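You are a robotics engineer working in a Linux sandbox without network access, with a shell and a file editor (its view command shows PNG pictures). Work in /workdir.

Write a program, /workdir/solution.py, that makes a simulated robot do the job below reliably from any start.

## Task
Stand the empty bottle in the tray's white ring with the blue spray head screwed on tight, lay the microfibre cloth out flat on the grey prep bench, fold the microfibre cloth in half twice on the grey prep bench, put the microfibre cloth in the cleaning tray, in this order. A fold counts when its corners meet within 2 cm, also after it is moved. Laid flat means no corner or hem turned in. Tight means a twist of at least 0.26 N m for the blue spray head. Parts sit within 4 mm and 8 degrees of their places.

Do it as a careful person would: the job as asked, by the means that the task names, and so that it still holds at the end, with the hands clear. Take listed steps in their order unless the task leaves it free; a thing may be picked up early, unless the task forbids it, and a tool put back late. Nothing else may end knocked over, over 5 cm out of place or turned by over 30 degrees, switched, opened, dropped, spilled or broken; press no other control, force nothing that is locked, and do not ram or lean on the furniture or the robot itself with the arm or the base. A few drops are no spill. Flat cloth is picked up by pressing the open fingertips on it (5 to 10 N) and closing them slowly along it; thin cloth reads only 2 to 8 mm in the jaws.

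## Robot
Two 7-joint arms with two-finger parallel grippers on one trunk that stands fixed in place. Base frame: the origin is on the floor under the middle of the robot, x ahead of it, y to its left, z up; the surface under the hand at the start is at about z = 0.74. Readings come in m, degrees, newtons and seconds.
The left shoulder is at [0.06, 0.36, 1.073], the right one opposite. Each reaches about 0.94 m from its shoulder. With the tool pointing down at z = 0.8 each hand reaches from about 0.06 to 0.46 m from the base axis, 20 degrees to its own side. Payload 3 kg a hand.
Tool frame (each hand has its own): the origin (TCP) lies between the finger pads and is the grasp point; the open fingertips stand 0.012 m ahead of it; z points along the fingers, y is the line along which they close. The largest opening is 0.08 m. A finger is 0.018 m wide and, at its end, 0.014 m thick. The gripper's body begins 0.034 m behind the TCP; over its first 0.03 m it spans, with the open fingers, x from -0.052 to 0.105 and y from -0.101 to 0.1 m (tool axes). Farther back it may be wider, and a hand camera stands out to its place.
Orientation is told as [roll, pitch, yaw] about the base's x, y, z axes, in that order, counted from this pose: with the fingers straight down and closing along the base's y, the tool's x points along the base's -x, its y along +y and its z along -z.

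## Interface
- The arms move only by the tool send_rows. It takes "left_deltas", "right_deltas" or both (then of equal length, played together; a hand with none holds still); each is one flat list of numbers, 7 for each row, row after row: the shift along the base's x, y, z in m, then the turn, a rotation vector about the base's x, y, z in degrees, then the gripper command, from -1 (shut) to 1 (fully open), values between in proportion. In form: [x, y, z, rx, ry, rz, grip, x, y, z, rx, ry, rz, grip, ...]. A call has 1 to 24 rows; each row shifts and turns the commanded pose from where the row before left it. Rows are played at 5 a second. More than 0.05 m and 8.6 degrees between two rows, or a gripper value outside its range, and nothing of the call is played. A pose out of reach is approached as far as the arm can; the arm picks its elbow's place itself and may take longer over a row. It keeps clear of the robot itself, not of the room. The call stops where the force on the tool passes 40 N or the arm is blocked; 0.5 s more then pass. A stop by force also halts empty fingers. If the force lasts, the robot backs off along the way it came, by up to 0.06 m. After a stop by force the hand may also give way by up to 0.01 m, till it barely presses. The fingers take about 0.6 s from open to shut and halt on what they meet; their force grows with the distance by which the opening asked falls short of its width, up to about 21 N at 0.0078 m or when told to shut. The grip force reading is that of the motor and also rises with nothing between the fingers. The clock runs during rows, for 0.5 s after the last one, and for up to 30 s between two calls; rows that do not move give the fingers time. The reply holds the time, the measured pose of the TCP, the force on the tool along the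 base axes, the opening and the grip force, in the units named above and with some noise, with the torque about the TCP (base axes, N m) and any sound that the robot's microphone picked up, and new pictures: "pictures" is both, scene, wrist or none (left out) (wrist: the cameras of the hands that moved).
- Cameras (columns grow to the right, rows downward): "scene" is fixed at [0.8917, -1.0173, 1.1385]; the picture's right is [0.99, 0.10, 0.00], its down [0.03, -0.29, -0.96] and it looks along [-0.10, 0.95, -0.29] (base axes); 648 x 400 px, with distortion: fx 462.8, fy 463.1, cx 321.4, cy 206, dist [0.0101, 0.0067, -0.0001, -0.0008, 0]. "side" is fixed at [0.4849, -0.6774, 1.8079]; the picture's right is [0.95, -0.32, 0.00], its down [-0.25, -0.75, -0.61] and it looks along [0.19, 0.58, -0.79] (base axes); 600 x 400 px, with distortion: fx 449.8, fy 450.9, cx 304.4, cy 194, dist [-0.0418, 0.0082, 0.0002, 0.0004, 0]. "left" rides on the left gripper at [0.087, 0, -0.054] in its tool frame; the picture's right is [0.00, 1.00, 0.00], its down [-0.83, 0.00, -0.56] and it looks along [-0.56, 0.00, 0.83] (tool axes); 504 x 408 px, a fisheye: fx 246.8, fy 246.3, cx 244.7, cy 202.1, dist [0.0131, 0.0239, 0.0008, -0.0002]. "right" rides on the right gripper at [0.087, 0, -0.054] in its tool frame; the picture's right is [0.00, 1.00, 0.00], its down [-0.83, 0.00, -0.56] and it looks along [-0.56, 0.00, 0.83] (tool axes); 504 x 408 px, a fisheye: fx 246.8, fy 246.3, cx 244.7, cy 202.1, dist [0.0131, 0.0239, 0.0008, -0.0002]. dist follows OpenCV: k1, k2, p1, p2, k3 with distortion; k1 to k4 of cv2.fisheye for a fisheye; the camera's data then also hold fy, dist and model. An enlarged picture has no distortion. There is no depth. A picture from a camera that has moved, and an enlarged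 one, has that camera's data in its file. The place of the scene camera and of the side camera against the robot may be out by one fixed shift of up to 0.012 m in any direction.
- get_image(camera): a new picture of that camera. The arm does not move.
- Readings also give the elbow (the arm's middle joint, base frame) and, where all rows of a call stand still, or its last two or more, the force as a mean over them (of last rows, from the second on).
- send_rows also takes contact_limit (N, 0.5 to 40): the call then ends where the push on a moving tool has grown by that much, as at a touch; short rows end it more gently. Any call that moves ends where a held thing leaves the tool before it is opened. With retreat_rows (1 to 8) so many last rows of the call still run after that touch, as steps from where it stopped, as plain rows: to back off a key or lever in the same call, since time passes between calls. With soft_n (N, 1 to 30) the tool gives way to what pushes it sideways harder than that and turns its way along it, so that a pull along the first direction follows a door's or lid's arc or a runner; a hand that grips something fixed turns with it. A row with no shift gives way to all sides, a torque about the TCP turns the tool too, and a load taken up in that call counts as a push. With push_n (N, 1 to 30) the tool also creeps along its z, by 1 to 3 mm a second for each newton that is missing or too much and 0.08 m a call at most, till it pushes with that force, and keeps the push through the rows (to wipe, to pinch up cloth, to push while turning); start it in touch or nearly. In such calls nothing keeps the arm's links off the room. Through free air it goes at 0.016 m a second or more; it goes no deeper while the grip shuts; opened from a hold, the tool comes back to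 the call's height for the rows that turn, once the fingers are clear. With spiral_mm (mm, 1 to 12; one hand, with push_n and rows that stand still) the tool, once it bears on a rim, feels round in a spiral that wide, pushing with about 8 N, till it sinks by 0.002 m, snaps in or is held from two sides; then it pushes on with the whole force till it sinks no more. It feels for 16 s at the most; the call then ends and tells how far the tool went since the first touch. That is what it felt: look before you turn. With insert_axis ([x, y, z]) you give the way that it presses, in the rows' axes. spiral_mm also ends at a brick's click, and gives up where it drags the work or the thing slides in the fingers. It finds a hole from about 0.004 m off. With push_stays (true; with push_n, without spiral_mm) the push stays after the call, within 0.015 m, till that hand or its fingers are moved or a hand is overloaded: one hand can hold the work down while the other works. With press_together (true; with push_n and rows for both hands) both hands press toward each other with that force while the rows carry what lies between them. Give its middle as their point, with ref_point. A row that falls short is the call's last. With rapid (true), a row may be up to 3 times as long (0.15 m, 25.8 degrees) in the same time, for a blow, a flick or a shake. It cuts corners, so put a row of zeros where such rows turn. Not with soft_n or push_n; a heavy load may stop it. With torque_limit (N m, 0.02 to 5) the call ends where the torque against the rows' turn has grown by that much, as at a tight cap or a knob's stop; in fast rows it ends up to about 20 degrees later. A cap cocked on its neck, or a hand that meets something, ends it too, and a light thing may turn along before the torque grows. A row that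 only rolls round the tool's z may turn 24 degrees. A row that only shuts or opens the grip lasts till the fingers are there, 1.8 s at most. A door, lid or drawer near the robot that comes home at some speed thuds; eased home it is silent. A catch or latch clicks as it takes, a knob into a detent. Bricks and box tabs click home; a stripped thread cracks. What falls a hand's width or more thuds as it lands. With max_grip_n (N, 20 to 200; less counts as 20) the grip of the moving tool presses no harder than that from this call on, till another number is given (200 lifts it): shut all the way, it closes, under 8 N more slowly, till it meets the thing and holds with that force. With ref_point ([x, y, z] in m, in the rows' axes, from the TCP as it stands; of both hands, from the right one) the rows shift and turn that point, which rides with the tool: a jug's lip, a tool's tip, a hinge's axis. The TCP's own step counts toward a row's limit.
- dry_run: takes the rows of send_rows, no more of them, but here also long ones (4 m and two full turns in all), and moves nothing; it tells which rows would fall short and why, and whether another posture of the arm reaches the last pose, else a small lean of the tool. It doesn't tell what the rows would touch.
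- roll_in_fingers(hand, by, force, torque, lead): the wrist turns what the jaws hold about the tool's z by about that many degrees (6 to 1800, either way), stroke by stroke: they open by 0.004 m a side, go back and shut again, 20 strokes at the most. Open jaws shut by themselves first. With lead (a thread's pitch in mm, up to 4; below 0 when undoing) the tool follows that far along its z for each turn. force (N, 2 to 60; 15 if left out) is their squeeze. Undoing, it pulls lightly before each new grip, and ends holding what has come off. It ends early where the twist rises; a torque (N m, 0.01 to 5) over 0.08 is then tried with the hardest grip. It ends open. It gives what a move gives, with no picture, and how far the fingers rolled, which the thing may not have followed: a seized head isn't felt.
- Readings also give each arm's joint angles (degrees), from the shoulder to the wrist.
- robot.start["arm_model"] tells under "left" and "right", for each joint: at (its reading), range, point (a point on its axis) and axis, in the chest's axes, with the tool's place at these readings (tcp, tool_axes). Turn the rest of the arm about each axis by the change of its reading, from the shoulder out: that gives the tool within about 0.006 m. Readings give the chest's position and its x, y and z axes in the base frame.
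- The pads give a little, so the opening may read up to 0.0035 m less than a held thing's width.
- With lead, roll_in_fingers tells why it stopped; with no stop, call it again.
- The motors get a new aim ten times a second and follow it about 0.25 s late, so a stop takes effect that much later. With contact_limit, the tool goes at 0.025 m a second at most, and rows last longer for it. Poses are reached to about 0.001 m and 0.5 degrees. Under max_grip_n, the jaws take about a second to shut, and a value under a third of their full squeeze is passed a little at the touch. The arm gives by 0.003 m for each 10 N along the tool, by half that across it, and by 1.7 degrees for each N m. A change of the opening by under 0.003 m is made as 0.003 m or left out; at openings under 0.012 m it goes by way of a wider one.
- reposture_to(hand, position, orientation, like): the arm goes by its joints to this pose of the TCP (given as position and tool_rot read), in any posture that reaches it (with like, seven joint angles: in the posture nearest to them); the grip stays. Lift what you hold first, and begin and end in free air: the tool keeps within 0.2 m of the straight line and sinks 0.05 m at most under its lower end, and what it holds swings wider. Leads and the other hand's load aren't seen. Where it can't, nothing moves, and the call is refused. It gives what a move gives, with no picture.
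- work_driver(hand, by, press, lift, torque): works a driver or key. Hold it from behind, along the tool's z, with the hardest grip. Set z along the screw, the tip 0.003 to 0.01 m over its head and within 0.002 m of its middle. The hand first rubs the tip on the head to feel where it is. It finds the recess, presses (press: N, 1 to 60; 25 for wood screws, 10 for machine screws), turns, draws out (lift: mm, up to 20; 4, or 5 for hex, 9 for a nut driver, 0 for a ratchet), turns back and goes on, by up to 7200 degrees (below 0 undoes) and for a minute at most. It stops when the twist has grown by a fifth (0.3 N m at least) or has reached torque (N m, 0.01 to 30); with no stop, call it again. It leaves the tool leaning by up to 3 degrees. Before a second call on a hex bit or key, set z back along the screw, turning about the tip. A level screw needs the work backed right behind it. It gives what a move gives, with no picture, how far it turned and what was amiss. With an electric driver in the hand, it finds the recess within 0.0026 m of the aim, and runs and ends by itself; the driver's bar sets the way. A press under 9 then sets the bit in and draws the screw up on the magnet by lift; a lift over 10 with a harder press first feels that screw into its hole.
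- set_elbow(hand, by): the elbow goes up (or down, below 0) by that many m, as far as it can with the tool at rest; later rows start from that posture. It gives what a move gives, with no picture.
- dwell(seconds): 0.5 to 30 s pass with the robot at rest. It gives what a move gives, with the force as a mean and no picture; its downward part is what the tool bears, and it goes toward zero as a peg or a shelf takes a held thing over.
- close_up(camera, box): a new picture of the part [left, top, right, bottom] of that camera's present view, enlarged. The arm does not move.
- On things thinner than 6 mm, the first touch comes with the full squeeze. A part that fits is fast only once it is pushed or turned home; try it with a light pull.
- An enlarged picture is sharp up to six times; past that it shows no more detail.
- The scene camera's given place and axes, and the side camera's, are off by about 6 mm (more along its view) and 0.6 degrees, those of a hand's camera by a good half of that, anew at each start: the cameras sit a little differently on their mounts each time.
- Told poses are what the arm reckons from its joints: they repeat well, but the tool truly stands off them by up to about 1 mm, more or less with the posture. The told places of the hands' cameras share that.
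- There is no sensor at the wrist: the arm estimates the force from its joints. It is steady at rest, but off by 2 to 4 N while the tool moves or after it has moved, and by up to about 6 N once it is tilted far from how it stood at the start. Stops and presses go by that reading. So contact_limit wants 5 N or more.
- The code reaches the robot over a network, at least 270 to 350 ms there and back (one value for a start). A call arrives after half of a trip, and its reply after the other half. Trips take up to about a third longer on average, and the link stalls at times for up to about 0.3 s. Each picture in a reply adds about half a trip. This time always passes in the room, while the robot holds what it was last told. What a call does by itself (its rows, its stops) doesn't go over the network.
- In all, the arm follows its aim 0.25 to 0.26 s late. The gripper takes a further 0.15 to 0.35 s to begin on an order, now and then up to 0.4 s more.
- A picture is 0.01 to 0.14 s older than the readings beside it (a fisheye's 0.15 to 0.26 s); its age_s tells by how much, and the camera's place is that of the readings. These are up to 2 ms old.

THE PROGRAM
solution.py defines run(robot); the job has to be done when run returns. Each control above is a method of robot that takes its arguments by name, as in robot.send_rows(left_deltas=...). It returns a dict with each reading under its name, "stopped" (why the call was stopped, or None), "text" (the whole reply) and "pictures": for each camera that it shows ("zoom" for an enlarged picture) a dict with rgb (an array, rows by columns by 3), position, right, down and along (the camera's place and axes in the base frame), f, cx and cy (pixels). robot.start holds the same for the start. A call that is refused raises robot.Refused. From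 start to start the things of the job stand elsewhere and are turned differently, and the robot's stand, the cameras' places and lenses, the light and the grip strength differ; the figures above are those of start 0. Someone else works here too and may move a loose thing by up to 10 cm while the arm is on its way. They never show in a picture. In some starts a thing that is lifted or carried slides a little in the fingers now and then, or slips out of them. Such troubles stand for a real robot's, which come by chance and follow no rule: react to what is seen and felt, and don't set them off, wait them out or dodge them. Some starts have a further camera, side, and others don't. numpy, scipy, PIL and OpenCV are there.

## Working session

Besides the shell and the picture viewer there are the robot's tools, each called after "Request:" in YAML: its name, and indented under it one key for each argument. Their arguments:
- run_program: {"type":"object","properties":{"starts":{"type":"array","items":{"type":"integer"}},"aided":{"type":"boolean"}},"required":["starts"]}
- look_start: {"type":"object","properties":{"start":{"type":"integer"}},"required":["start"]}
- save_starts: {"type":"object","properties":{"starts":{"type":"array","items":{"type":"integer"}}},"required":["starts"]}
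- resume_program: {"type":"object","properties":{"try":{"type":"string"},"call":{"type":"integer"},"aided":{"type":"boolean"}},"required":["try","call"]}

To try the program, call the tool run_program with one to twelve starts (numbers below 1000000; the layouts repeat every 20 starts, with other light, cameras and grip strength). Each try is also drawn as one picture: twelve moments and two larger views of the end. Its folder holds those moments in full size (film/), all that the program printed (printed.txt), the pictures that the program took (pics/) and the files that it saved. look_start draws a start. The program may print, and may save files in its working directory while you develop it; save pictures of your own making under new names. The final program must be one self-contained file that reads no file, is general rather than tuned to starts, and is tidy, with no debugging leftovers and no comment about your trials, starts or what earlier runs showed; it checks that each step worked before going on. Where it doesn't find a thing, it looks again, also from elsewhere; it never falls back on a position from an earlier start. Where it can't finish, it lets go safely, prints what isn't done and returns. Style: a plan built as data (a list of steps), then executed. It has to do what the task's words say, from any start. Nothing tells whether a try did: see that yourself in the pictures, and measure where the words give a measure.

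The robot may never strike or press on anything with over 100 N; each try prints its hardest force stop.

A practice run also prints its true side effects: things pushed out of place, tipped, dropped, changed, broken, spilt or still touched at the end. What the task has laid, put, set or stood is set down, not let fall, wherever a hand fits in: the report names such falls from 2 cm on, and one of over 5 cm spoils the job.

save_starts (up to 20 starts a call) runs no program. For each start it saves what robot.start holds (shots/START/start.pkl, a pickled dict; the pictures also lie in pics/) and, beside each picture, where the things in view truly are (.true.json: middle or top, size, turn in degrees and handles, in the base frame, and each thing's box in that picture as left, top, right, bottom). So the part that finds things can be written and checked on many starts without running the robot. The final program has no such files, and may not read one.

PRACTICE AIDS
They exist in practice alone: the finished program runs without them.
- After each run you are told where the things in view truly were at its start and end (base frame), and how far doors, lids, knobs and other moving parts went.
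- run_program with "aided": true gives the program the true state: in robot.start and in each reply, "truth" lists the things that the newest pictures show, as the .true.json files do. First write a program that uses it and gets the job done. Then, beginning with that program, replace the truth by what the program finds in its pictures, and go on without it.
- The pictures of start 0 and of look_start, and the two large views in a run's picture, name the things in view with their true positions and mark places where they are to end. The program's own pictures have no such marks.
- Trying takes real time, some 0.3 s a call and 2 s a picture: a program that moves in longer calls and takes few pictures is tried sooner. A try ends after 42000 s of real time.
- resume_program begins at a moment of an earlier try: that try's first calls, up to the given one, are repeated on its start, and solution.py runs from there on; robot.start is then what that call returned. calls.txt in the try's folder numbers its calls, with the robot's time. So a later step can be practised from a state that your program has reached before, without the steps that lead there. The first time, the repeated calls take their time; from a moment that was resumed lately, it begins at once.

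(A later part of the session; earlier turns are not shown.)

```bash
cd /workdir; ls; ls dev; ls runs; cat solution.py
```

```text
dev
pics
runs
shots
solution.py
start0
view
__pycache__
base.py
kin.py
mont.py
rig2.py
002_start0
003_start0
004_start0
005_start0
006_start0
007_start0
008_start0
009_start0
009_start1
009_start11
009_start2
009_start7
009_start9
010_start10
010_start12
010_start13
010_start14
010_start4
010_start5
010_start6
010_start8
import sys, os, time
sys.path.insert(0, '/workdir/dev')
from rig2 import *
def run(robot):
    g = Rig2(robot); S = START()
    bx, by, _ = T(g,'bench')['top']; x0 = bx - 0.395
    park_bottle(g)
    nip(g, right=(corners(g)[0], [-0.03, 1]), high=0.88); log(g, 'A')
    xl = max(x0 + 0.13, 0.38); ys = min(0.17, by + 0.08); q = g.pos('right')
    g.mv(right=[carry('right', [q[0], q[1], 0.80], 0, n=2), carry('right', [xl, q[1]+0.08, 1.0], 0), carry('right', [xl, ys, 1.17], 0), dict(n=2)], left=dict(p=[0.5, 0.5, 1.05], R=rpy(0,0,-30)), step=0.06)
    g.mv(right=[carry('right', [xl, ys-0.06, 1.13], 0, step=0.03), carry('right', [xl, ys-0.40, 0.82], 0), carry('right', [xl, ys-0.54, 0.775], 0)])
    look(g, 'left', [xl, ys-0.2], 'kite', yaw=-45)
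    c = corners(g); nip(g, left=(c[2], unit(c[2,:2] - c[0,:2]))); log(g, 'C', ('left', 'right'))
    yl = best_yaw('left', g.pos('left'), ang(c[2,:2]-c[0,:2]))
    D = 0.385; yc = by - 0.04; xn = max(x0 + 0.09, 0.36)
    def both(x, z, y=yc, d=D, yaws=(-90, 90), **kw): return carry('left', [x, y + d/2, z], yaws[0], **kw), carry('right', [x, y - d/2, z], yaws[1], **kw)
    def two(*ws, **kw): g.mv(left=[w[0] for w in ws], right=[w[1] for w in ws], **kw)
    ym = (g.pos('left')[1] + g.pos('right')[1]) / 2
    two(both(xl, 0.82, ym, 0.36, (yl, 0)), both(xl, 1.02, yc, D, (-45, 45)), both(xn + 0.30, 1.02), ({'n':2},{'n':2}), step=0.05)
    g.pic('scene', 'diag'); log(g, 'diag', ('left', 'right'))
    two(both(xn + 0.27, 0.93, step=0.03), both(xn + 0.12, 0.82, step=0.035), both(xn, 0.77, step=0.035))
    q = g.pos('left')
    g.mv(left=[dict(w=0.03, n=3), dict(p=q + [0, 0.02, 0.08])])
    look(g, 'left', [xn + 0.1, yc], 'tent', yaw=-60)
    c = corners(g); out = unit(c[3,:2]-c[0,:2]) + unit(c[3,:2]-c[2,:2])
    nip(g, left=(c[3], out)); log(g, 'D', ('left', 'right'))
    yc = by + 0.035; D = 0.225 + 0.005 * (S % 3); xa = max(x0 + 0.025, 0.35); xb = xa + 0.33
    pl, pr = g.pos('left'), g.pos('right')
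    up = (dict(p=pl + [-0.02, -0.01, 0.06]), dict(p=pr + [0.02, 0.01, 0.05]))
    if S % 2:
        two(up, both(xa + 0.08, 1.0, yc - 0.08, 0.2), both(xa, 1.11, yc, D), both(xa - 0.06, 1.11, yc, D), ({'n':3},{'n':3}), step=0.05)
        g.pic('scene', 'hang'); log(g, 'hang', ('left', 'right'))
        two(both(xa - 0.04, 1.06, yc, D, step=0.03), both(xb - 0.09, 0.81, yc, D, step=0.04), both(xb - 0.015, 0.768, yc, D, step=0.03)); sg = 1
    else:
        two(up, both(xa + 0.12, 1.0, yc - 0.08, 0.2), both(xb - 0.1, 1.11, yc, D), both(xb + 0.05, 1.10, yc, D), ({'n':3},{'n':3}), step=0.05)
        g.pic('scene', 'hang'); log(g, 'hang', ('left', 'right'))
        two(both(xb + 0.03, 1.06, yc, D, step=0.03), both(xa + 0.09, 0.81, yc, D, step=0.04), both(xa + 0.015, 0.768, yc, D, step=0.03)); sg = -1
    log(g, 'down', ('left', 'right'))
    g.mv(**{h: [dict(w=0.025, n=3), dict(p=g.pos(h) + [sg*0.01, 0, 0.03]), dict(p=g.pos(h) + [0, 0, 0.12])] for h in ('left', 'right')})
    look(g, 'left', [xa + 0.165, yc], 'flat', yaw=-60, other=dict(right=carry('right', [0.45, -0.25, 1.0], 45)))
```

```bash
cd /workdir; cat dev/base.py; cat dev/rig2.py
```

```text
import numpy as np, cv2, pickle, os, time
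from scipy.spatial.transform import Rotation as Rot
R0 = np.diag([-1.0, 1.0, -1.0])
def rpy(r=0, p=0, y=0):
    return Rot.from_euler('xyz', [r, p, y], degrees=True).as_matrix() @ R0
def to_rpy(R):
    return Rot.from_matrix(R @ R0).as_euler('xyz', degrees=True)
def rv(v):
    return Rot.from_rotvec(np.asarray(v, float), degrees=True).as_matrix()
class Rig:
    def __init__(s, robot):
        s.r = robot; s.last = robot.start
        s.grip = {h: min(1.0, s.last[h + '_width'] / 0.04 - 1) if s.last[h + '_width'] > 0.078 or s.last[h+'_grip_force']<5 else -1.0 for h in ('left', 'right')}
        s.truth = {t['name']: t for t in s.last.get('truth') or []}; s.n = 0; s.t0 = time.time()
    def pos(s, h): return np.array(s.last[h + '_position'])
    def rot(s, h): return rpy(*s.last[h + '_tool_rot'])
    def note(s, rep):
        s.last = {**s.last, **rep}
        for t in rep.get('truth') or []: s.truth[t['name']] = t
        return rep
    def show(s, tag, hands=('left','right')):
        L = s.last
        print(tag, 't=%.1f' % L['time'], 'real=%.0f' % (time.time()-s.t0), [l[:110] for l in L['text'].split('\n') if not any(l.startswith(k) for k in ('time','left_','right_','left j','right j','chest'))])
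        for h in hands:
            print('   ', h, L[h+'_position'], L[h+'_tool_rot'], 'F', L[h+'_contact_force'], 'T', L[h+'_torque'], 'w', L[h+'_width'], L[h+'_grip_force'], 'q', [int(a) for a in L[h+'_joint angles']])
    def rows(s, h, path, step, turn):
        p, R, g = s.pos(h), s.rot(h), s.grip[h]
        out = []
        for w in path:
            p1 = p if w.get('p') is None else np.array(w['p'], float)
            R1 = R if w.get('R') is None else w['R']
            g1 = w.get('g', g)
            v = Rot.from_matrix(R1 @ R.T).as_rotvec(degrees=True)
            n = w.get('n') or max(1, int(np.ceil(max(np.linalg.norm(p1 - p) / w.get('step', step), np.linalg.norm(v) / turn))))
            for i in range(n):
                out.append([*((p1 - p) / n), *(v / n), (g + (g1-g)*(i+1)/n) if w.get('ramp') else g1])
            p, R, g = p1, R1, g1
        return out
    def go(s, step=0.04, turn=8.0, **kw):
        paths = {h: kw.pop(h) for h in ('left', 'right') if h in kw}
        rows = {h: s.rows(h, p if isinstance(p, list) else [p], step, turn) for h, p in paths.items()}
        n = max(len(r) for r in rows.values())
        for h, r in rows.items():
            r += [[0] * 6 + [r[-1][6]]] * (n - len(r))
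        for i in range(0, n, 24):
            rep = s.note(s.r.send_rows(**{h + '_deltas': [float(x) for row in r[i:i + 24] for x in row] for h, r in rows.items()}, **kw))
            for h, r in rows.items(): s.grip[h] = r[i:i + 24][-1][6]
            if rep['stopped']:
                break
        return rep
    def pic(s, cam, name, box=None):
        rep = s.r.get_image(camera=cam) if box is None else s.r.close_up(camera=cam, box=[int(b) for b in box])
        s.note(rep)
        p = rep['pictures'][cam if box is None else 'zoom']
        pickle.dump({'pic': p, 'truth': rep.get('truth'), 'read': {k: v for k, v in s.last.items() if k not in ('pictures','arm_model')}}, open(name + '.pkl', 'wb'))
        cv2.imwrite(name + '.png', p['rgb'][:, :, ::-1])
        return p
def project(pic, P):
    P = np.atleast_2d(np.asarray(P, float)) - pic['position']
    c = np.stack([P @ pic['right'], P @ pic['down'], P @ pic['along']], -1)
    d = pic.get('dist')
    if pic.get('model') == 'fisheye':
        r = np.hypot(c[..., 0], c[..., 1]) + 1e-12
        t = np.arctan2(r, c[..., 2]); t2 = t*t
        k = t * (1 + t2*(d[0] + t2*(d[1] + t2*(d[2] + t2*d[3])))) / r
        x, y = c[..., 0] * k, c[..., 1] * k
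    else:
        x, y = c[..., 0] / c[..., 2], c[..., 1] / c[..., 2]
        if d is not None:
            r2 = x*x + y*y; k = 1 + r2*(d[0] + r2*(d[1] + r2*d[4]))
            x, y = x*k + 2*d[2]*x*y + d[3]*(r2+2*x*x), y*k + d[2]*(r2+2*y*y) + 2*d[3]*x*y
    return np.stack([pic['f'] * x + pic['cx'], pic.get('fy', pic['f']) * y + pic['cy']], -1)
def rays(pic, uv):
    uv = np.atleast_2d(np.asarray(uv, float))
    x = (uv[..., 0] - pic['cx']) / pic['f']; y = (uv[..., 1] - pic['cy']) / pic.get('fy', pic['f'])
    d = pic.get('dist')
    if pic.get('model') == 'fisheye':
        r = np.hypot(x, y) + 1e-12; t = r.copy()
        for _ in range(12):
            t2 = t*t; t = r / (1 + t2*(d[0] + t2*(d[1] + t2*(d[2] + t2*d[3]))))
        c = np.stack([x / r * np.sin(t), y / r * np.sin(t), np.cos(t)], -1)
    else:
        if d is not None:
            x0, y0 = x, y
            for _ in range(8):
                r2 = x*x + y*y; k = 1 + r2*(d[0] + r2*(d[1] + r2*d[4]))
                x, y = (x0 - 2*d[2]*x*y - d[3]*(r2+2*x*x))/k, (y0 - d[2]*(r2+2*y*y) - 2*d[3]*x*y)/k
        c = np.stack([x, y, np.ones_like(x)], -1); c /= np.linalg.norm(c, axis=-1, keepdims=True)
    return c @ np.array([pic['right'], pic['down'], pic['along']])
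def on_plane(pic, uv, z):
    d = rays(pic, uv)
    return pic['position'] + d * ((z - pic['position'][2]) / d[..., 2:3])
def box_round(pic, P, half):
    u = project(pic, P)[0]; d = np.linalg.norm(np.asarray(P) - pic['position']); r = pic['f'] * half / d
    H, W = pic['rgb'].shape[:2]
    return [max(0, u[0]-r), max(0, u[1]-r), min(W, u[0]+r), min(H, u[1]+r)]
def cam_pose(target, dist, R):
    "TCP position such that the hand camera looks straight at target from dist"
    return np.asarray(target) - R @ (np.array([-0.5646, 0, 0.8253]) * dist + np.array([0.087, 0, -0.054]))
def frame(z, x):
    z = np.array(z, float); z /= np.linalg.norm(z); x = np.array(x, float); x -= z * (x @ z); x /= np.linalg.norm(x)
    return np.stack([x, np.cross(z, x), z], 1)
def T(g, name):
    for t in g.truth.values():
        if name in t['name']: return t

def keep(g, name):
    for cam, p in g.last['pictures'].items():
        pickle.dump({'pic': p, 'truth': g.last.get('truth'), 'read': {k: v for k, v in g.last.items() if k not in ('pictures','arm_model')}}, open(name + '_' + cam + '.pkl', 'wb'))
        cv2.imwrite(name + '_' + cam + '.png', p['rgb'][:, :, ::-1])
def extra(g):
    return [l[:70] for l in g.last['text'].split('\n') if not any(l.startswith(k) for k in ('time','left_','right_','left j','right j','chest'))]
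def START():
    return int(os.getcwd().split('start')[-1])
def G(w): return float(np.clip(w / 0.04 - 1, -1, 1))
def log(g, k, hands=('right',)):
    L = g.last; c = T(g, 'cloth')
    with open('log.txt', 'a') as f:
        print(k, 't', L['time'], *[f"{h[0]} {L[h+'_position']} F{L[h+'_contact_force'][2]} w{L[h+'_width']}" for h in hands], extra(g), c and (c['own_corners'], c['lies_open'], c['top_z']), file=f)
def clear_bottle(g, right=None):
    b = np.array(T(g,'bottle')['centre']); bx, by, _ = T(g,'bench')['top']
    R = rpy(0,0,-80)
    g.go(left=[dict(p=[b[0], b[1], 0.98], R=R, g=G(0.05), n=7), dict(n=1), dict(p=[b[0], b[1], 0.897], n=3), dict(n=1), dict(g=-1, n=1)], right=right or dict(n=1), rapid=True)
    q = [bx+0.04, by+0.36]
    return [dict(p=[b[0], b[1]+0.02, 0.902], n=2), dict(p=[*q, 0.902], n=9), dict(p=[*q, 0.897], n=2), dict(g=0.5, n=3), dict(p=[*q, 1.0], n=2)] if False else [dict(p=[b[0], b[1]+0.02, 0.902], n=2), dict(p=[bx+0.04, by+0.14, 0.902], n=5), dict(p=[*q, 0.902], n=5), dict(p=[*q, 0.897], n=2), dict(g=0.5, n=3), dict(p=[*q, 1.0], n=3)]
def pinch(g, n=6, push=6, **hands):
    "hands: name -> opening"
    return g.go(**{h: [dict(n=2), dict(g=-1, n=n, ramp=True), dict(n=2)] for h in hands}, push_n=push)
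def ortho(pic, x0, x1, y0, y1, z=0.742, res=0.001):
    X, Y = np.meshgrid(np.arange(x0, x1, res), np.arange(y0, y1, res), indexing='ij')
    uv = project(pic, np.stack([X, Y, np.full_like(X, z)], -1)).astype(np.float32)
    return cv2.remap(pic['rgb'], uv[..., 0], uv[..., 1], cv2.INTER_CUBIC)
from base import *
SH = {'left': np.array([0.06, 0.36]), 'right': np.array([0.06, -0.36])}
class Stop(Exception): pass
class Rig2(Rig):
    def __init__(s, robot):
        super().__init__(robot); s.cmd = {}
    def base(s, h): return s.cmd.get(h) or (s.pos(h), s.rot(h))
    def mv(s, step=0.045, turn=12.0, quiet=False, **kw):
        paths = {h: (p if isinstance(p, list) else [p]) for h in ('left', 'right') if (p := kw.pop(h, None)) is not None}
        cur = {h: (*s.base(h), s.grip[h]) for h in paths}; rows = {h: [] for h in paths}
        for i in range(max(map(len, paths.values()))):
            seg = {}; n = 1
            for h, path in paths.items():
                w = path[i] if i < len(path) else {}
                p, R, g = cur[h]
                p1 = p if w.get('p') is None else np.array(w['p'], float); R1 = R if w.get('R') is None else w['R']; g1 = G(w['w']) if 'w' in w else g
                v = Rot.from_matrix(R1 @ R.T).as_rotvec(degrees=True)
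                n = max(n, w.get('n', 1), int(np.ceil(max(np.linalg.norm(p1 - p) / w.get('step', step), np.linalg.norm(v) / turn))))
                seg[h] = (p1 - p, v, g, g1, w.get('ramp')); cur[h] = (p1, R1, g1)
            for h, (d, v, g, g1, ramp) in seg.items():
                rows[h] += [[*(d / n), *(v / n), g + (g1 - g) * (k + 1) / n if ramp else g1] for k in range(n)]
        big = any(np.linalg.norm(r[:3]) > 0.0499 or np.linalg.norm(r[3:6]) > 8.55 for rr in rows.values() for r in rr)
        if big: kw['rapid'] = True
        N = len(next(iter(rows.values()))); pics = kw.pop('pictures', None)
        for i in range(0, N, 24):
            if pics and i + 24 >= N: kw['pictures'] = pics
            rep = s.note(s.r.send_rows(**{h + '_deltas': [float(x) for row in r[i:i + 24] for x in row] for h, r in rows.items()}, **kw))
            for h, r in rows.items(): s.grip[h] = r[i:i + 24][-1][6]
            if extra(s):
                with open('log.txt', 'a') as f: print('   !!', s.last['time'], s.last['stopped'], [l[:200] for l in s.last['text'].split('\n') if 'reach' in l or 'leant' in l or 'sound' in l], file=f)
            if rep['stopped'] or 'out of reach' in rep['text']:
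                for h in paths: s.cmd.pop(h, None)
                if quiet: return rep
                raise Stop(str(extra(s)))
        for h in paths:
            if 'push_n' in kw: s.cmd.pop(h, None)
            else: s.cmd[h] = cur[h][:2]
        return rep
def carry(h, p, yaw, **kw):
    p = np.array(p, float); d = p[:2] - SH[h]; r = np.linalg.norm(d); d /= r
    rmax = np.sqrt(0.69**2 - (p[2] + 0.21 - 1.073)**2) + 0.085
    t = np.degrees(np.arcsin(np.clip((max(r - rmax, 0) - max(0.34 - r, 0)) / 0.17, -0.55, 0.55)))
    return dict(p=p, R=rv(np.array([d[1], -d[0], 0]) * t) @ rpy(0, 0, yaw), **kw)
def best_yaw(h, p, axis_deg):
    "yaw that closes along axis_deg, with the last joint near its middle"
    d = np.asarray(p[:2]) - SH[h]; mid = np.degrees(np.arctan2(d[1], d[0])) + (45 if h == 'right' else -45)
    return mid + (axis_deg + 90 - mid + 90) % 180 - 90
def ang(d): return np.degrees(np.arctan2(d[1], d[0]))
def unit(d): d = np.asarray(d, float); return d / np.linalg.norm(d)
def corners(g): return np.array(T(g, 'cloth')['own_corners'])
def nip(g, w=0.044, ins=0.013, z=0.757, high=0.83, **hands):
    "hands: name -> (tip xy, outward direction)"
    P = {}
    for h, (tip, out) in hands.items():
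        q = np.asarray(tip[:2]) - unit(out) * ins; R = rpy(0, 0, best_yaw(h, q, ang(out)))
        P[h] = [dict(p=[*q, high], R=R, w=w), dict(p=[*q, z + 0.012], step=0.03), dict(p=[*q, z]), dict(n=1)]
    g.mv(**P)
    g.mv(**{h: [dict(n=2), dict(w=0, n=5, ramp=True), dict(n=2)] for h in hands}, push_n=6)
def look(g, h, at, name, yaw=0, dist=0.36, other=None):
    R = rpy(0, 0, yaw) @ R0 @ rv([0, 25, 0]) @ R0
    g.mv(**{h: [dict(p=cam_pose([*at, 0.74], dist, R), R=R, w=0.08, step=0.07), dict(n=1)]}, **(other or {}), turn=20)
    p = g.pic(h, name); bx, by, _ = T(g, 'bench')['top']
    cv2.imwrite(name + '_o.png', ortho(p, at[0] - 0.25, at[0] + 0.25, at[1] - 0.25, at[1] + 0.25)[:, :, ::-1]); log(g, name, ('left', 'right'))
def park_bottle(g):
    b = np.array(T(g,'bottle')['centre']); bx, by, _ = T(g,'bench')['top']; R = rpy(0,0,-80); x = bx + 0.01
    g.mv(left=[dict(p=[b[0], b[1], 0.98], R=R, w=0.05, step=0.07), dict(n=1), dict(p=[b[0], b[1], 0.897], n=3), dict(n=1), dict(w=0)], right=dict(p=[0.42, -0.33, 1.0]), turn=20)
    g.mv(left=[dict(p=[b[0], b[1]+0.02, 0.902], n=2), dict(p=[x, by+0.14, 0.902]), dict(p=[x, by+0.355, 0.902]), dict(p=[x, by+0.355, 0.897], n=2), dict(w=0.06, n=3), dict(p=[x, by+0.355, 1.0], n=3)], quiet=True)
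```

```bash
cd /workdir; sed -i "s/+ (45 if h == 'right' else -45)/+ (22 if h == 'right' else -22)/" dev/rig2.py; grep -n "22 if" dev/rig2.py
```

```text
46:    d = np.asarray(p[:2]) - SH[h]; mid = np.degrees(np.arctan2(d[1], d[0])) + (22 if h == 'right' else -22)
```

Request:
run_program:
  starts: [0,2,4,5,7,8,9,11]
  aided: true

```text
start 0: the program crashed; ended at 43 s after 13 calls; force stops 1, the hardest at 49 N; side effects: kit cloth is still touched; picture: runs/011_start0/film.png
truly, at the start (base frame, m): empty spray bottle middle [0.653, -0.015, 0.822], turned -89.0 degrees; blue spray head middle [0.617, -0.111, 0.844], turned -78.0 degrees; microfibre cloth middle [0.479, -0.193, 0.761], its own corners [[0.436, -0.087, 0.747], [0.457, -0.23, 0.742], [0.437, -0.179, 0.804], [0.558, -0.093, 0.742]], 30% lying open; grey prep bench top [0.715, 0.15, 0.74], turned -90.0 degrees; kit tray top [0.493, 0.46, 0.744], turned -90.0 degrees; new spray trigger middle [0.613, -0.093, 0.902], turned to -0.0 degrees (shut 0.0, open 22.0); steel stand middle [0.618, -0.117, 0.816], turned -78.0 degrees
truly, at the end (base frame, m): empty spray bottle middle [0.756, 0.554, 0.763], turned 2.0 degrees; blue spray head middle [0.611, -0.117, 0.844], turned 0.0 degrees; microfibre cloth middle [0.617, 0.118, 0.814], its own corners [[0.617, -0.083, 0.896], [0.701, 0.152, 0.742], [0.614, 0.299, 0.87], [0.667, 0.062, 0.748]], 24% lying open; grey prep bench top [0.715, 0.15, 0.74], turned -90.0 degrees; kit tray top [0.493, 0.46, 0.744], turned -90.0 degrees; new spray trigger middle [0.592, -0.118, 0.902], turned to -0.0 degrees (shut 0.0, open 22.0); steel stand middle [0.618, -0.117, 0.816], turned -79.0 degrees; cleaning tray middle [0.525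, 0.46, 0.753], turned -90.0 degrees; rim block box middle [0.735, -0.19, 0.5], turned -90.0 degrees
truly, parts that move: new spray trigger turns from 0 (shut) to 22 (open) degrees: -0 at the start, -0 to -0 on the way, -0 at the end
Traceback (most recent call last):
  File "solution.py", line 21, in run
    two(both(xn + 0.27, 0.93, step=0.03), both(xn + 0.12, 0.82, step=0.035), both(xn, 0.77, step=0.035))
    ~~~^^^^^^^^^^^^^^^^^^^^^^^^^^^^^^^^^^^^^^^^^^^^^^^^^^^^^^^^^^^^^^^^^^^^^^^^^^^^^^^^^^^^^^^^^^^^^^^^^
  File "solution.py", line 17, in two
    def two(*ws, **kw): g.mv(left=[w[0] for w in ws], right=[w[1] for w in ws], **kw)
                        ~~~~^^^^^^^^^^^^^^^^^^^^^^^^^^^^^^^^^^^^^^^^^^^^^^^^^^^^^^^^^
  File "/workdir/dev/rig2.py", line 34, in mv
    raise Stop(str(extra(s)))
rig2.Stop: ['stops so far: 1, the hardest at 49 N', 'stopped in row 8 (right hand): the force on the tool passed its limit ']

start 2: the program crashed; ended at 41 s after 13 calls; force stops 1, the hardest at 50 N; side effects: kit cloth is still touched; picture: runs/011_start2/film.png
truly, at the start (base frame, m): empty spray bottle middle [0.721, 0.084, 0.822], turned -57.0 degrees; blue spray head middle [0.739, -0.025, 0.844], turned -77.0 degrees; microfibre cloth middle [0.529, -0.143, 0.761], its own corners [[0.486, -0.037, 0.747], [0.507, -0.18, 0.742], [0.487, -0.129, 0.804], [0.608, -0.043, 0.742]], 30% lying open; grey prep bench top [0.765, 0.2, 0.74], turned -90.0 degrees; kit tray top [0.543, 0.51, 0.744], turned -90.0 degrees; new spray trigger middle [0.734, -0.007, 0.902], turned to -0.0 degrees (shut 0.0, open 22.0); steel stand middle [0.74, -0.031, 0.816], turned -77.0 degrees; cleaning tray middle [0.575, 0.51, 0.753], turned -90.0 degrees
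truly, at the end (base frame, m): empty spray bottle middle [0.775, 0.555, 0.822], turned -54.0 degrees; blue spray head middle [0.741, -0.027, 0.844], turned -82.0 degrees; microfibre cloth middle [0.728, 0.163, 0.86], its own corners [[0.722, -0.029, 0.944], [0.707, 0.199, 0.742], [0.722, 0.349, 0.925], [0.727, 0.101, 0.742]], 23% lying open; grey prep bench top [0.765, 0.2, 0.74], turned -90.0 degrees; kit tray top [0.543, 0.51, 0.744], turned -90.0 degrees; new spray trigger middle [0.738, -0.008, 0.902], turned to -0.0 degrees (shut 0.0, open 22.0); steel stand middle [0.74, -0.031, 0.816], turned -77.0 degrees; cleaning tray middle [0.575, 0.51, 0.753], turned -90.0 degrees
truly, parts that move: new spray trigger turns from 0 (shut) to 22 (open) degrees: -0 at the start, -0 to -0 on the way, -0 at the end
Traceback (most recent call last):
  File "solution.py", line 21, in run
    two(both(xn + 0.27, 0.93, step=0.03), both(xn + 0.12, 0.82, step=0.035), both(xn, 0.77, step=0.035))
    ~~~^^^^^^^^^^^^^^^^^^^^^^^^^^^^^^^^^^^^^^^^^^^^^^^^^^^^^^^^^^^^^^^^^^^^^^^^^^^^^^^^^^^^^^^^^^^^^^^^^
  File "solution.py", line 17, in two
    def two(*ws, **kw): g.mv(left=[w[0] for w in ws], right=[w[1] for w in ws], **kw)
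                        ~~~~^^^^^^^^^^^^^^^^^^^^^^^^^^^^^^^^^^^^^^^^^^^^^^^^^^^^^^^^^
  File "/workdir/dev/rig2.py", line 34, in mv
    raise Stop(str(extra(s)))
rig2.Stop: ['stops so far: 1, the hardest at 50 N', 'stopped in row 6 (right hand): the force on the tool passed its limit ']

start 4: the program crashed; ended at 42 s after 13 calls; force stops 1, the hardest at 60 N; side effects: kit cloth is still touched; picture: runs/011_start4/film.png
truly, at the start (base frame, m): empty spray bottle middle [0.633, 0.015, 0.822], turned -91.0 degrees; blue spray head middle [0.632, -0.105, 0.844], turned -104.0 degrees; microfibre cloth middle [0.429, -0.193, 0.761], its own corners [[0.386, -0.087, 0.747], [0.407, -0.23, 0.742], [0.387, -0.179, 0.804], [0.508, -0.093, 0.742]], 30% lying open; grey prep bench top [0.665, 0.15, 0.74], turned -90.0 degrees; kit tray top [0.443, 0.46, 0.744], turned -90.0 degrees; new spray trigger middle [0.637, -0.086, 0.902], turned to -0.0 degrees (shut 0.0, open 22.0); steel stand middle [0.631, -0.11, 0.816], turned -104.0 degrees; cleaning tray middle [0.475, 0.46, 0.753], turned -90.0 degrees
truly, at the end (base frame, m): empty spray bottle middle [0.675, 0.506, 0.822], turned -86.0 degrees; blue spray head middle [0.635, -0.107, 0.844], turned -131.0 degrees; microfibre cloth middle [0.626, 0.111, 0.848], its own corners [[0.626, -0.077, 0.94], [0.672, 0.164, 0.742], [0.637, 0.288, 0.902], [0.673, 0.04, 0.742]], 21% lying open; grey prep bench top [0.665, 0.15, 0.74], turned -90.0 degrees; kit tray top [0.443, 0.46, 0.744], turned -90.0 degrees; new spray trigger middle [0.647, -0.093, 0.902], turned to -0.0 degrees (shut 0.0, open 22.0); steel stand middle [0.631, -0.111, 0.816], turned -104.0 degrees; cleaning tray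 middle [0.475, 0.46, 0.753], turned -90.0 degrees
truly, parts that move: new spray trigger turns from 0 (shut) to 22 (open) degrees: -0 at the start, -0 to -0 on the way, -0 at the end
Traceback (most recent call last):
  File "solution.py", line 21, in run
    two(both(xn + 0.27, 0.93, step=0.03), both(xn + 0.12, 0.82, step=0.035), both(xn, 0.77, step=0.035))
    ~~~^^^^^^^^^^^^^^^^^^^^^^^^^^^^^^^^^^^^^^^^^^^^^^^^^^^^^^^^^^^^^^^^^^^^^^^^^^^^^^^^^^^^^^^^^^^^^^^^^
  File "solution.py", line 17, in two
    def two(*ws, **kw): g.mv(left=[w[0] for w in ws], right=[w[1] for w in ws], **kw)
                        ~~~~^^^^^^^^^^^^^^^^^^^^^^^^^^^^^^^^^^^^^^^^^^^^^^^^^^^^^^^^^
  File "/workdir/dev/rig2.py", line 34, in mv
    raise Stop(str(extra(s)))
rig2.Stop: ['stops so far: 1, the hardest at 60 N', 'stopped in row 6 (right hand): the force on the tool passed its limit ']

start 5: the program ran to its end; ended at 69 s after 24 calls; force stops 0; side effects: none; picture: runs/011_start5/film.png
truly, at the start (base frame, m): empty spray bottle middle [0.541, 0.063, 0.822], turned -113.0 degrees; blue spray head middle [0.586, -0.081, 0.844], turned -94.0 degrees; microfibre cloth middle [0.379, -0.143, 0.761], its own corners [[0.336, -0.037, 0.747], [0.357, -0.18, 0.742], [0.337, -0.129, 0.804], [0.458, -0.043, 0.742]], 30% lying open; grey prep bench top [0.615, 0.2, 0.74], turned -90.0 degrees; kit tray top [0.393, 0.51, 0.744], turned -90.0 degrees; new spray trigger middle [0.587, -0.062, 0.902], turned to -0.0 degrees (shut 0.0, open 22.0); steel stand middle [0.585, -0.087, 0.816], turned -94.0 degrees
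truly, at the end (base frame, m): empty spray bottle middle [0.624, 0.556, 0.822], turned -116.0 degrees; blue spray head middle [0.582, -0.095, 0.844], turned 66.0 degrees; microfibre cloth middle [0.537, 0.235, 0.744], its own corners [[0.682, 0.111, 0.747], [0.398, 0.1, 0.757], [0.361, 0.349, 0.748], [0.693, 0.342, 0.742]], 90% lying open; grey prep bench top [0.615, 0.2, 0.74], turned -90.0 degrees; kit tray top [0.393, 0.51, 0.744], turned -90.0 degrees; new spray trigger middle [0.574, -0.112, 0.902], turned to -0.0 degrees (shut 0.0, open 22.0); steel stand middle [0.585, -0.088, 0.816], turned -95.0 degrees; cleaning tray middle [0.425, 0.51, 0.753], turned -90.0 degrees
truly, parts that move: new spray trigger turns from 0 (shut) to 22 (open) degrees: -0 at the start, -0 to -0 on the way, -0 at the end

start 7: the program crashed; ended at 4 s after 1 calls; force stops 1, the hardest at 40 N; side effects: kit bottle is still touched; picture: runs/011_start7/film.png
truly, at the start (base frame, m): empty spray bottle middle [0.643, 0.117, 0.822], turned -70.0 degrees; blue spray head middle [0.67, 0.006, 0.844], turned -58.0 degrees; microfibre cloth middle [0.479, -0.093, 0.761], its own corners [[0.436, 0.013, 0.747], [0.457, -0.13, 0.742], [0.437, -0.079, 0.804], [0.558, 0.007, 0.742]], 30% lying open; grey prep bench top [0.715, 0.25, 0.74], turned -90.0 degrees; kit tray top [0.493, 0.56, 0.744], turned -90.0 degrees; new spray trigger middle [0.66, 0.022, 0.902], turned to -0.0 degrees (shut 0.0, open 22.0)
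truly, at the end (base frame, m): empty spray bottle middle [0.644, 0.116, 0.822], turned -79.0 degrees; blue spray head middle [0.67, 0.006, 0.844], turned -58.0 degrees; microfibre cloth middle [0.479, -0.093, 0.761], its own corners [[0.436, 0.013, 0.747], [0.457, -0.13, 0.742], [0.437, -0.079, 0.804], [0.558, 0.007, 0.742]], 30% lying open; grey prep bench top [0.715, 0.25, 0.74], turned -90.0 degrees; kit tray top [0.493, 0.56, 0.744], turned -90.0 degrees; new spray trigger middle [0.66, 0.022, 0.902], turned to -0.0 degrees (shut 0.0, open 22.0); steel stand middle [0.673, 0.001, 0.816], turned -58.0 degrees
truly, parts that move: new spray trigger turns from 0 (shut) to 22 (open) degrees: -0 at the start, -0 to -0 on the way, -0 at the end
Traceback (most recent call last):
  File "solution.py", line 7, in run
    park_bottle(g)
    ~~~~~~~~~~~^^^
  File "/workdir/dev/rig2.py", line 66, in park_bottle
    g.mv(left=[dict(p=[b[0], b[1], 0.98], R=R, w=0.05, step=0.07), dict(n=1), dict(p=[b[0], b[1], 0.897], n=3), dict(n=1), dict(w=0)], right=dict(p=[0.42, -0.33, 1.0]), turn=20)
    ~~~~^^^^^^^^^^^^^^^^^^^^^^^^^^^^^^^^^^^^^^^^^^^^^^^^^^^^^^^^^^^^^^^^^^^^^^^^^^^^^^^^^^^^^^^^^^^^^^^^^^^^^^^^^^^^^^^^^^^^^^^^^^^^^^^^^^^^^^^^^^^^^^^^^^^^^^^^^^^^^^^^^^^^^^^^^
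  File "/workdir/dev/rig2.py", line 34, in mv
    raise Stop(str(extra(s)))
rig2.Stop: ['stops so far: 1, the hardest at 40 N', 'stopped in row 13 (left hand): the force on the tool passed its limit ']

start 8: the program crashed; ended at 43 s after 13 calls; force stops 1, the hardest at 45 N; side effects: kit head is still touched; kit cloth is still touched; picture: runs/011_start8/film.png
truly, at the start (base frame, m): empty spray bottle middle [0.532, -0.016, 0.822], turned -99.0 degrees; blue spray head middle [0.542, -0.103, 0.844], turned -84.0 degrees; microfibre cloth middle [0.379, -0.193, 0.761], its own corners [[0.336, -0.087, 0.747], [0.357, -0.23, 0.742], [0.337, -0.179, 0.804], [0.458, -0.093, 0.742]], 30% lying open; grey prep bench top [0.615, 0.15, 0.74], turned -90.0 degrees; kit tray top [0.393, 0.46, 0.744], turned -90.0 degrees; new spray trigger middle [0.54, -0.084, 0.902], turned to -0.0 degrees (shut 0.0, open 22.0); steel stand middle [0.543, -0.109, 0.816], turned -84.0 degrees
truly, at the end (base frame, m): empty spray bottle middle [0.772, 0.273, 0.763], turned -8.0 degrees; blue spray head middle [0.541, -0.104, 0.844], turned -82.0 degrees; microfibre cloth middle [0.589, 0.114, 0.825], its own corners [[0.588, -0.085, 0.894], [0.542, 0.159, 0.745], [0.589, 0.303, 0.887], [0.619, 0.057, 0.756]], 21% lying open; grey prep bench top [0.615, 0.15, 0.74], turned -90.0 degrees; kit tray top [0.393, 0.46, 0.744], turned -90.0 degrees; new spray trigger middle [0.538, -0.085, 0.902], turned to -0.0 degrees (shut 0.0, open 22.0); steel stand middle [0.543, -0.109, 0.816], turned -84.0 degrees; cleaning tray middle [0.425, 0.46, 0.753], turned -90.0 degrees
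truly, parts that move: new spray trigger turns from 0 (shut) to 22 (open) degrees: -0 at the start, -0 to -0 on the way, -0 at the end
Traceback (most recent call last):
  File "solution.py", line 21, in run
    two(both(xn + 0.27, 0.93, step=0.03), both(xn + 0.12, 0.82, step=0.035), both(xn, 0.77, step=0.035))
    ~~~^^^^^^^^^^^^^^^^^^^^^^^^^^^^^^^^^^^^^^^^^^^^^^^^^^^^^^^^^^^^^^^^^^^^^^^^^^^^^^^^^^^^^^^^^^^^^^^^^
  File "solution.py", line 17, in two
    def two(*ws, **kw): g.mv(left=[w[0] for w in ws], right=[w[1] for w in ws], **kw)
                        ~~~~^^^^^^^^^^^^^^^^^^^^^^^^^^^^^^^^^^^^^^^^^^^^^^^^^^^^^^^^^
  File "/workdir/dev/rig2.py", line 34, in mv
    raise Stop(str(extra(s)))
rig2.Stop: ['stops so far: 1, the hardest at 45 N', 'stopped in row 8 (right hand): the force on the tool passed its limit ']

start 9: the program crashed; ended at 43 s after 13 calls; force stops 1, the hardest at 60 N; side effects: kit cloth is still touched; picture: runs/011_start9/film.png
truly, at the start (base frame, m): empty spray bottle middle [0.56, -0.019, 0.822], turned -94.0 degrees; blue spray head middle [0.52, -0.12, 0.844], turned -72.0 degrees; microfibre cloth middle [0.379, -0.243, 0.761], its own corners [[0.336, -0.137, 0.747], [0.357, -0.28, 0.742], [0.337, -0.229, 0.804], [0.458, -0.143, 0.742]], 30% lying open; grey prep bench top [0.615, 0.1, 0.74], turned -90.0 degrees; kit tray top [0.393, 0.41, 0.744], turned -90.0 degrees; new spray trigger middle [0.514, -0.102, 0.902], turned to -0.0 degrees (shut 0.0, open 22.0); steel stand middle [0.522, -0.126, 0.816], turned -72.0 degrees; cleaning tray middle [0.425, 0.41, 0.753], turned -90.0 degrees
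truly, at the end (base frame, m): empty spray bottle middle [0.624, 0.456, 0.822], turned -93.0 degrees; blue spray head middle [0.519, -0.12, 0.844], turned -72.0 degrees; microfibre cloth middle [0.576, 0.069, 0.842], its own corners [[0.586, -0.133, 0.898], [0.552, 0.121, 0.742], [0.586, 0.251, 0.891], [0.636, 0.034, 0.742]], 20% lying open; grey prep bench top [0.615, 0.1, 0.74], turned -90.0 degrees; kit tray top [0.393, 0.41, 0.744], turned -90.0 degrees; new spray trigger middle [0.513, -0.102, 0.902], turned to -0.0 degrees (shut 0.0, open 22.0); steel stand middle [0.522, -0.126, 0.816], turned -72.0 degrees; cleaning tray middle [0.425, 0.41, 0.753], turned -90.0 degrees
truly, parts that move: new spray trigger turns from 0 (shut) to 22 (open) degrees: -0 at the start, -0 to -0 on the way, -0 at the end
Traceback (most recent call last):
  File "solution.py", line 21, in run
    two(both(xn + 0.27, 0.93, step=0.03), both(xn + 0.12, 0.82, step=0.035), both(xn, 0.77, step=0.035))
    ~~~^^^^^^^^^^^^^^^^^^^^^^^^^^^^^^^^^^^^^^^^^^^^^^^^^^^^^^^^^^^^^^^^^^^^^^^^^^^^^^^^^^^^^^^^^^^^^^^^^
  File "solution.py", line 17, in two
    def two(*ws, **kw): g.mv(left=[w[0] for w in ws], right=[w[1] for w in ws], **kw)
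                        ~~~~^^^^^^^^^^^^^^^^^^^^^^^^^^^^^^^^^^^^^^^^^^^^^^^^^^^^^^^^^
  File "/workdir/dev/rig2.py", line 34, in mv
    raise Stop(str(extra(s)))
rig2.Stop: ['stops so far: 1, the hardest at 60 N', 'stopped in row 8 (right hand): the force on the tool passed its limit ']

start 11: the program crashed; ended at 40 s after 11 calls; force stops 0; side effects: kit cloth is still touched; picture: runs/011_start11/film.png
truly, at the start (base frame, m): empty spray bottle middle [0.552, -0.03, 0.822], turned -101.0 degrees; blue spray head middle [0.577, -0.16, 0.844], turned -87.0 degrees; microfibre cloth middle [0.379, -0.243, 0.761], its own corners [[0.336, -0.137, 0.747], [0.357, -0.28, 0.742], [0.337, -0.229, 0.804], [0.458, -0.143, 0.742]], 30% lying open; grey prep bench top [0.615, 0.1, 0.74], turned -90.0 degrees; kit tray top [0.393, 0.41, 0.744], turned -90.0 degrees; new spray trigger middle [0.576, -0.141, 0.902], turned to -0.0 degrees (shut 0.0, open 22.0); steel stand middle [0.577, -0.166, 0.816], turned -87.0 degrees
truly, at the end (base frame, m): empty spray bottle middle [0.626, 0.456, 0.822], turned -102.0 degrees; blue spray head middle [0.577, -0.16, 0.844], turned -87.0 degrees; microfibre cloth middle [0.382, -0.206, 0.758], its own corners [[0.38, -0.369, 0.828], [0.4, -0.103, 0.748], [0.387, -0.06, 0.744], [0.388, -0.168, 0.769]], 35% lying open; grey prep bench top [0.615, 0.1, 0.74], turned -90.0 degrees; kit tray top [0.393, 0.41, 0.744], turned -90.0 degrees; steel stand middle [0.577, -0.166, 0.816], turned -87.0 degrees; cleaning tray middle [0.425, 0.41, 0.753], turned -90.0 degrees
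truly, parts that move: new spray trigger turns from 0 (shut) to 22 (open) degrees: -0 at the start, -0 to -0 on the way, -0 at the end
Traceback (most recent call last):
  File "solution.py", line 19, in run
    two(both(xl, 0.82, ym, 0.36, (yl, 0)), both(xl, 1.02, yc, D, (-45, 45)), both(xn + 0.30, 1.02), ({'n':2},{'n':2}), step=0.05)
    ~~~^^^^^^^^^^^^^^^^^^^^^^^^^^^^^^^^^^^^^^^^^^^^^^^^^^^^^^^^^^^^^^^^^^^^^^^^^^^^^^^^^^^^^^^^^^^^^^^^^^^^^^^^^^^^^^^^^^^^^^^^^^
  File "solution.py", line 17, in two
    def two(*ws, **kw): g.mv(left=[w[0] for w in ws], right=[w[1] for w in ws], **kw)
                        ~~~~^^^^^^^^^^^^^^^^^^^^^^^^^^^^^^^^^^^^^^^^^^^^^^^^^^^^^^^^^
  File "/workdir/dev/rig2.py", line 34, in mv
    raise Stop(str(extra(s)))
rig2.Stop: ['stopped in row 3 (left hand): the held thing left the tool; the comman']
```

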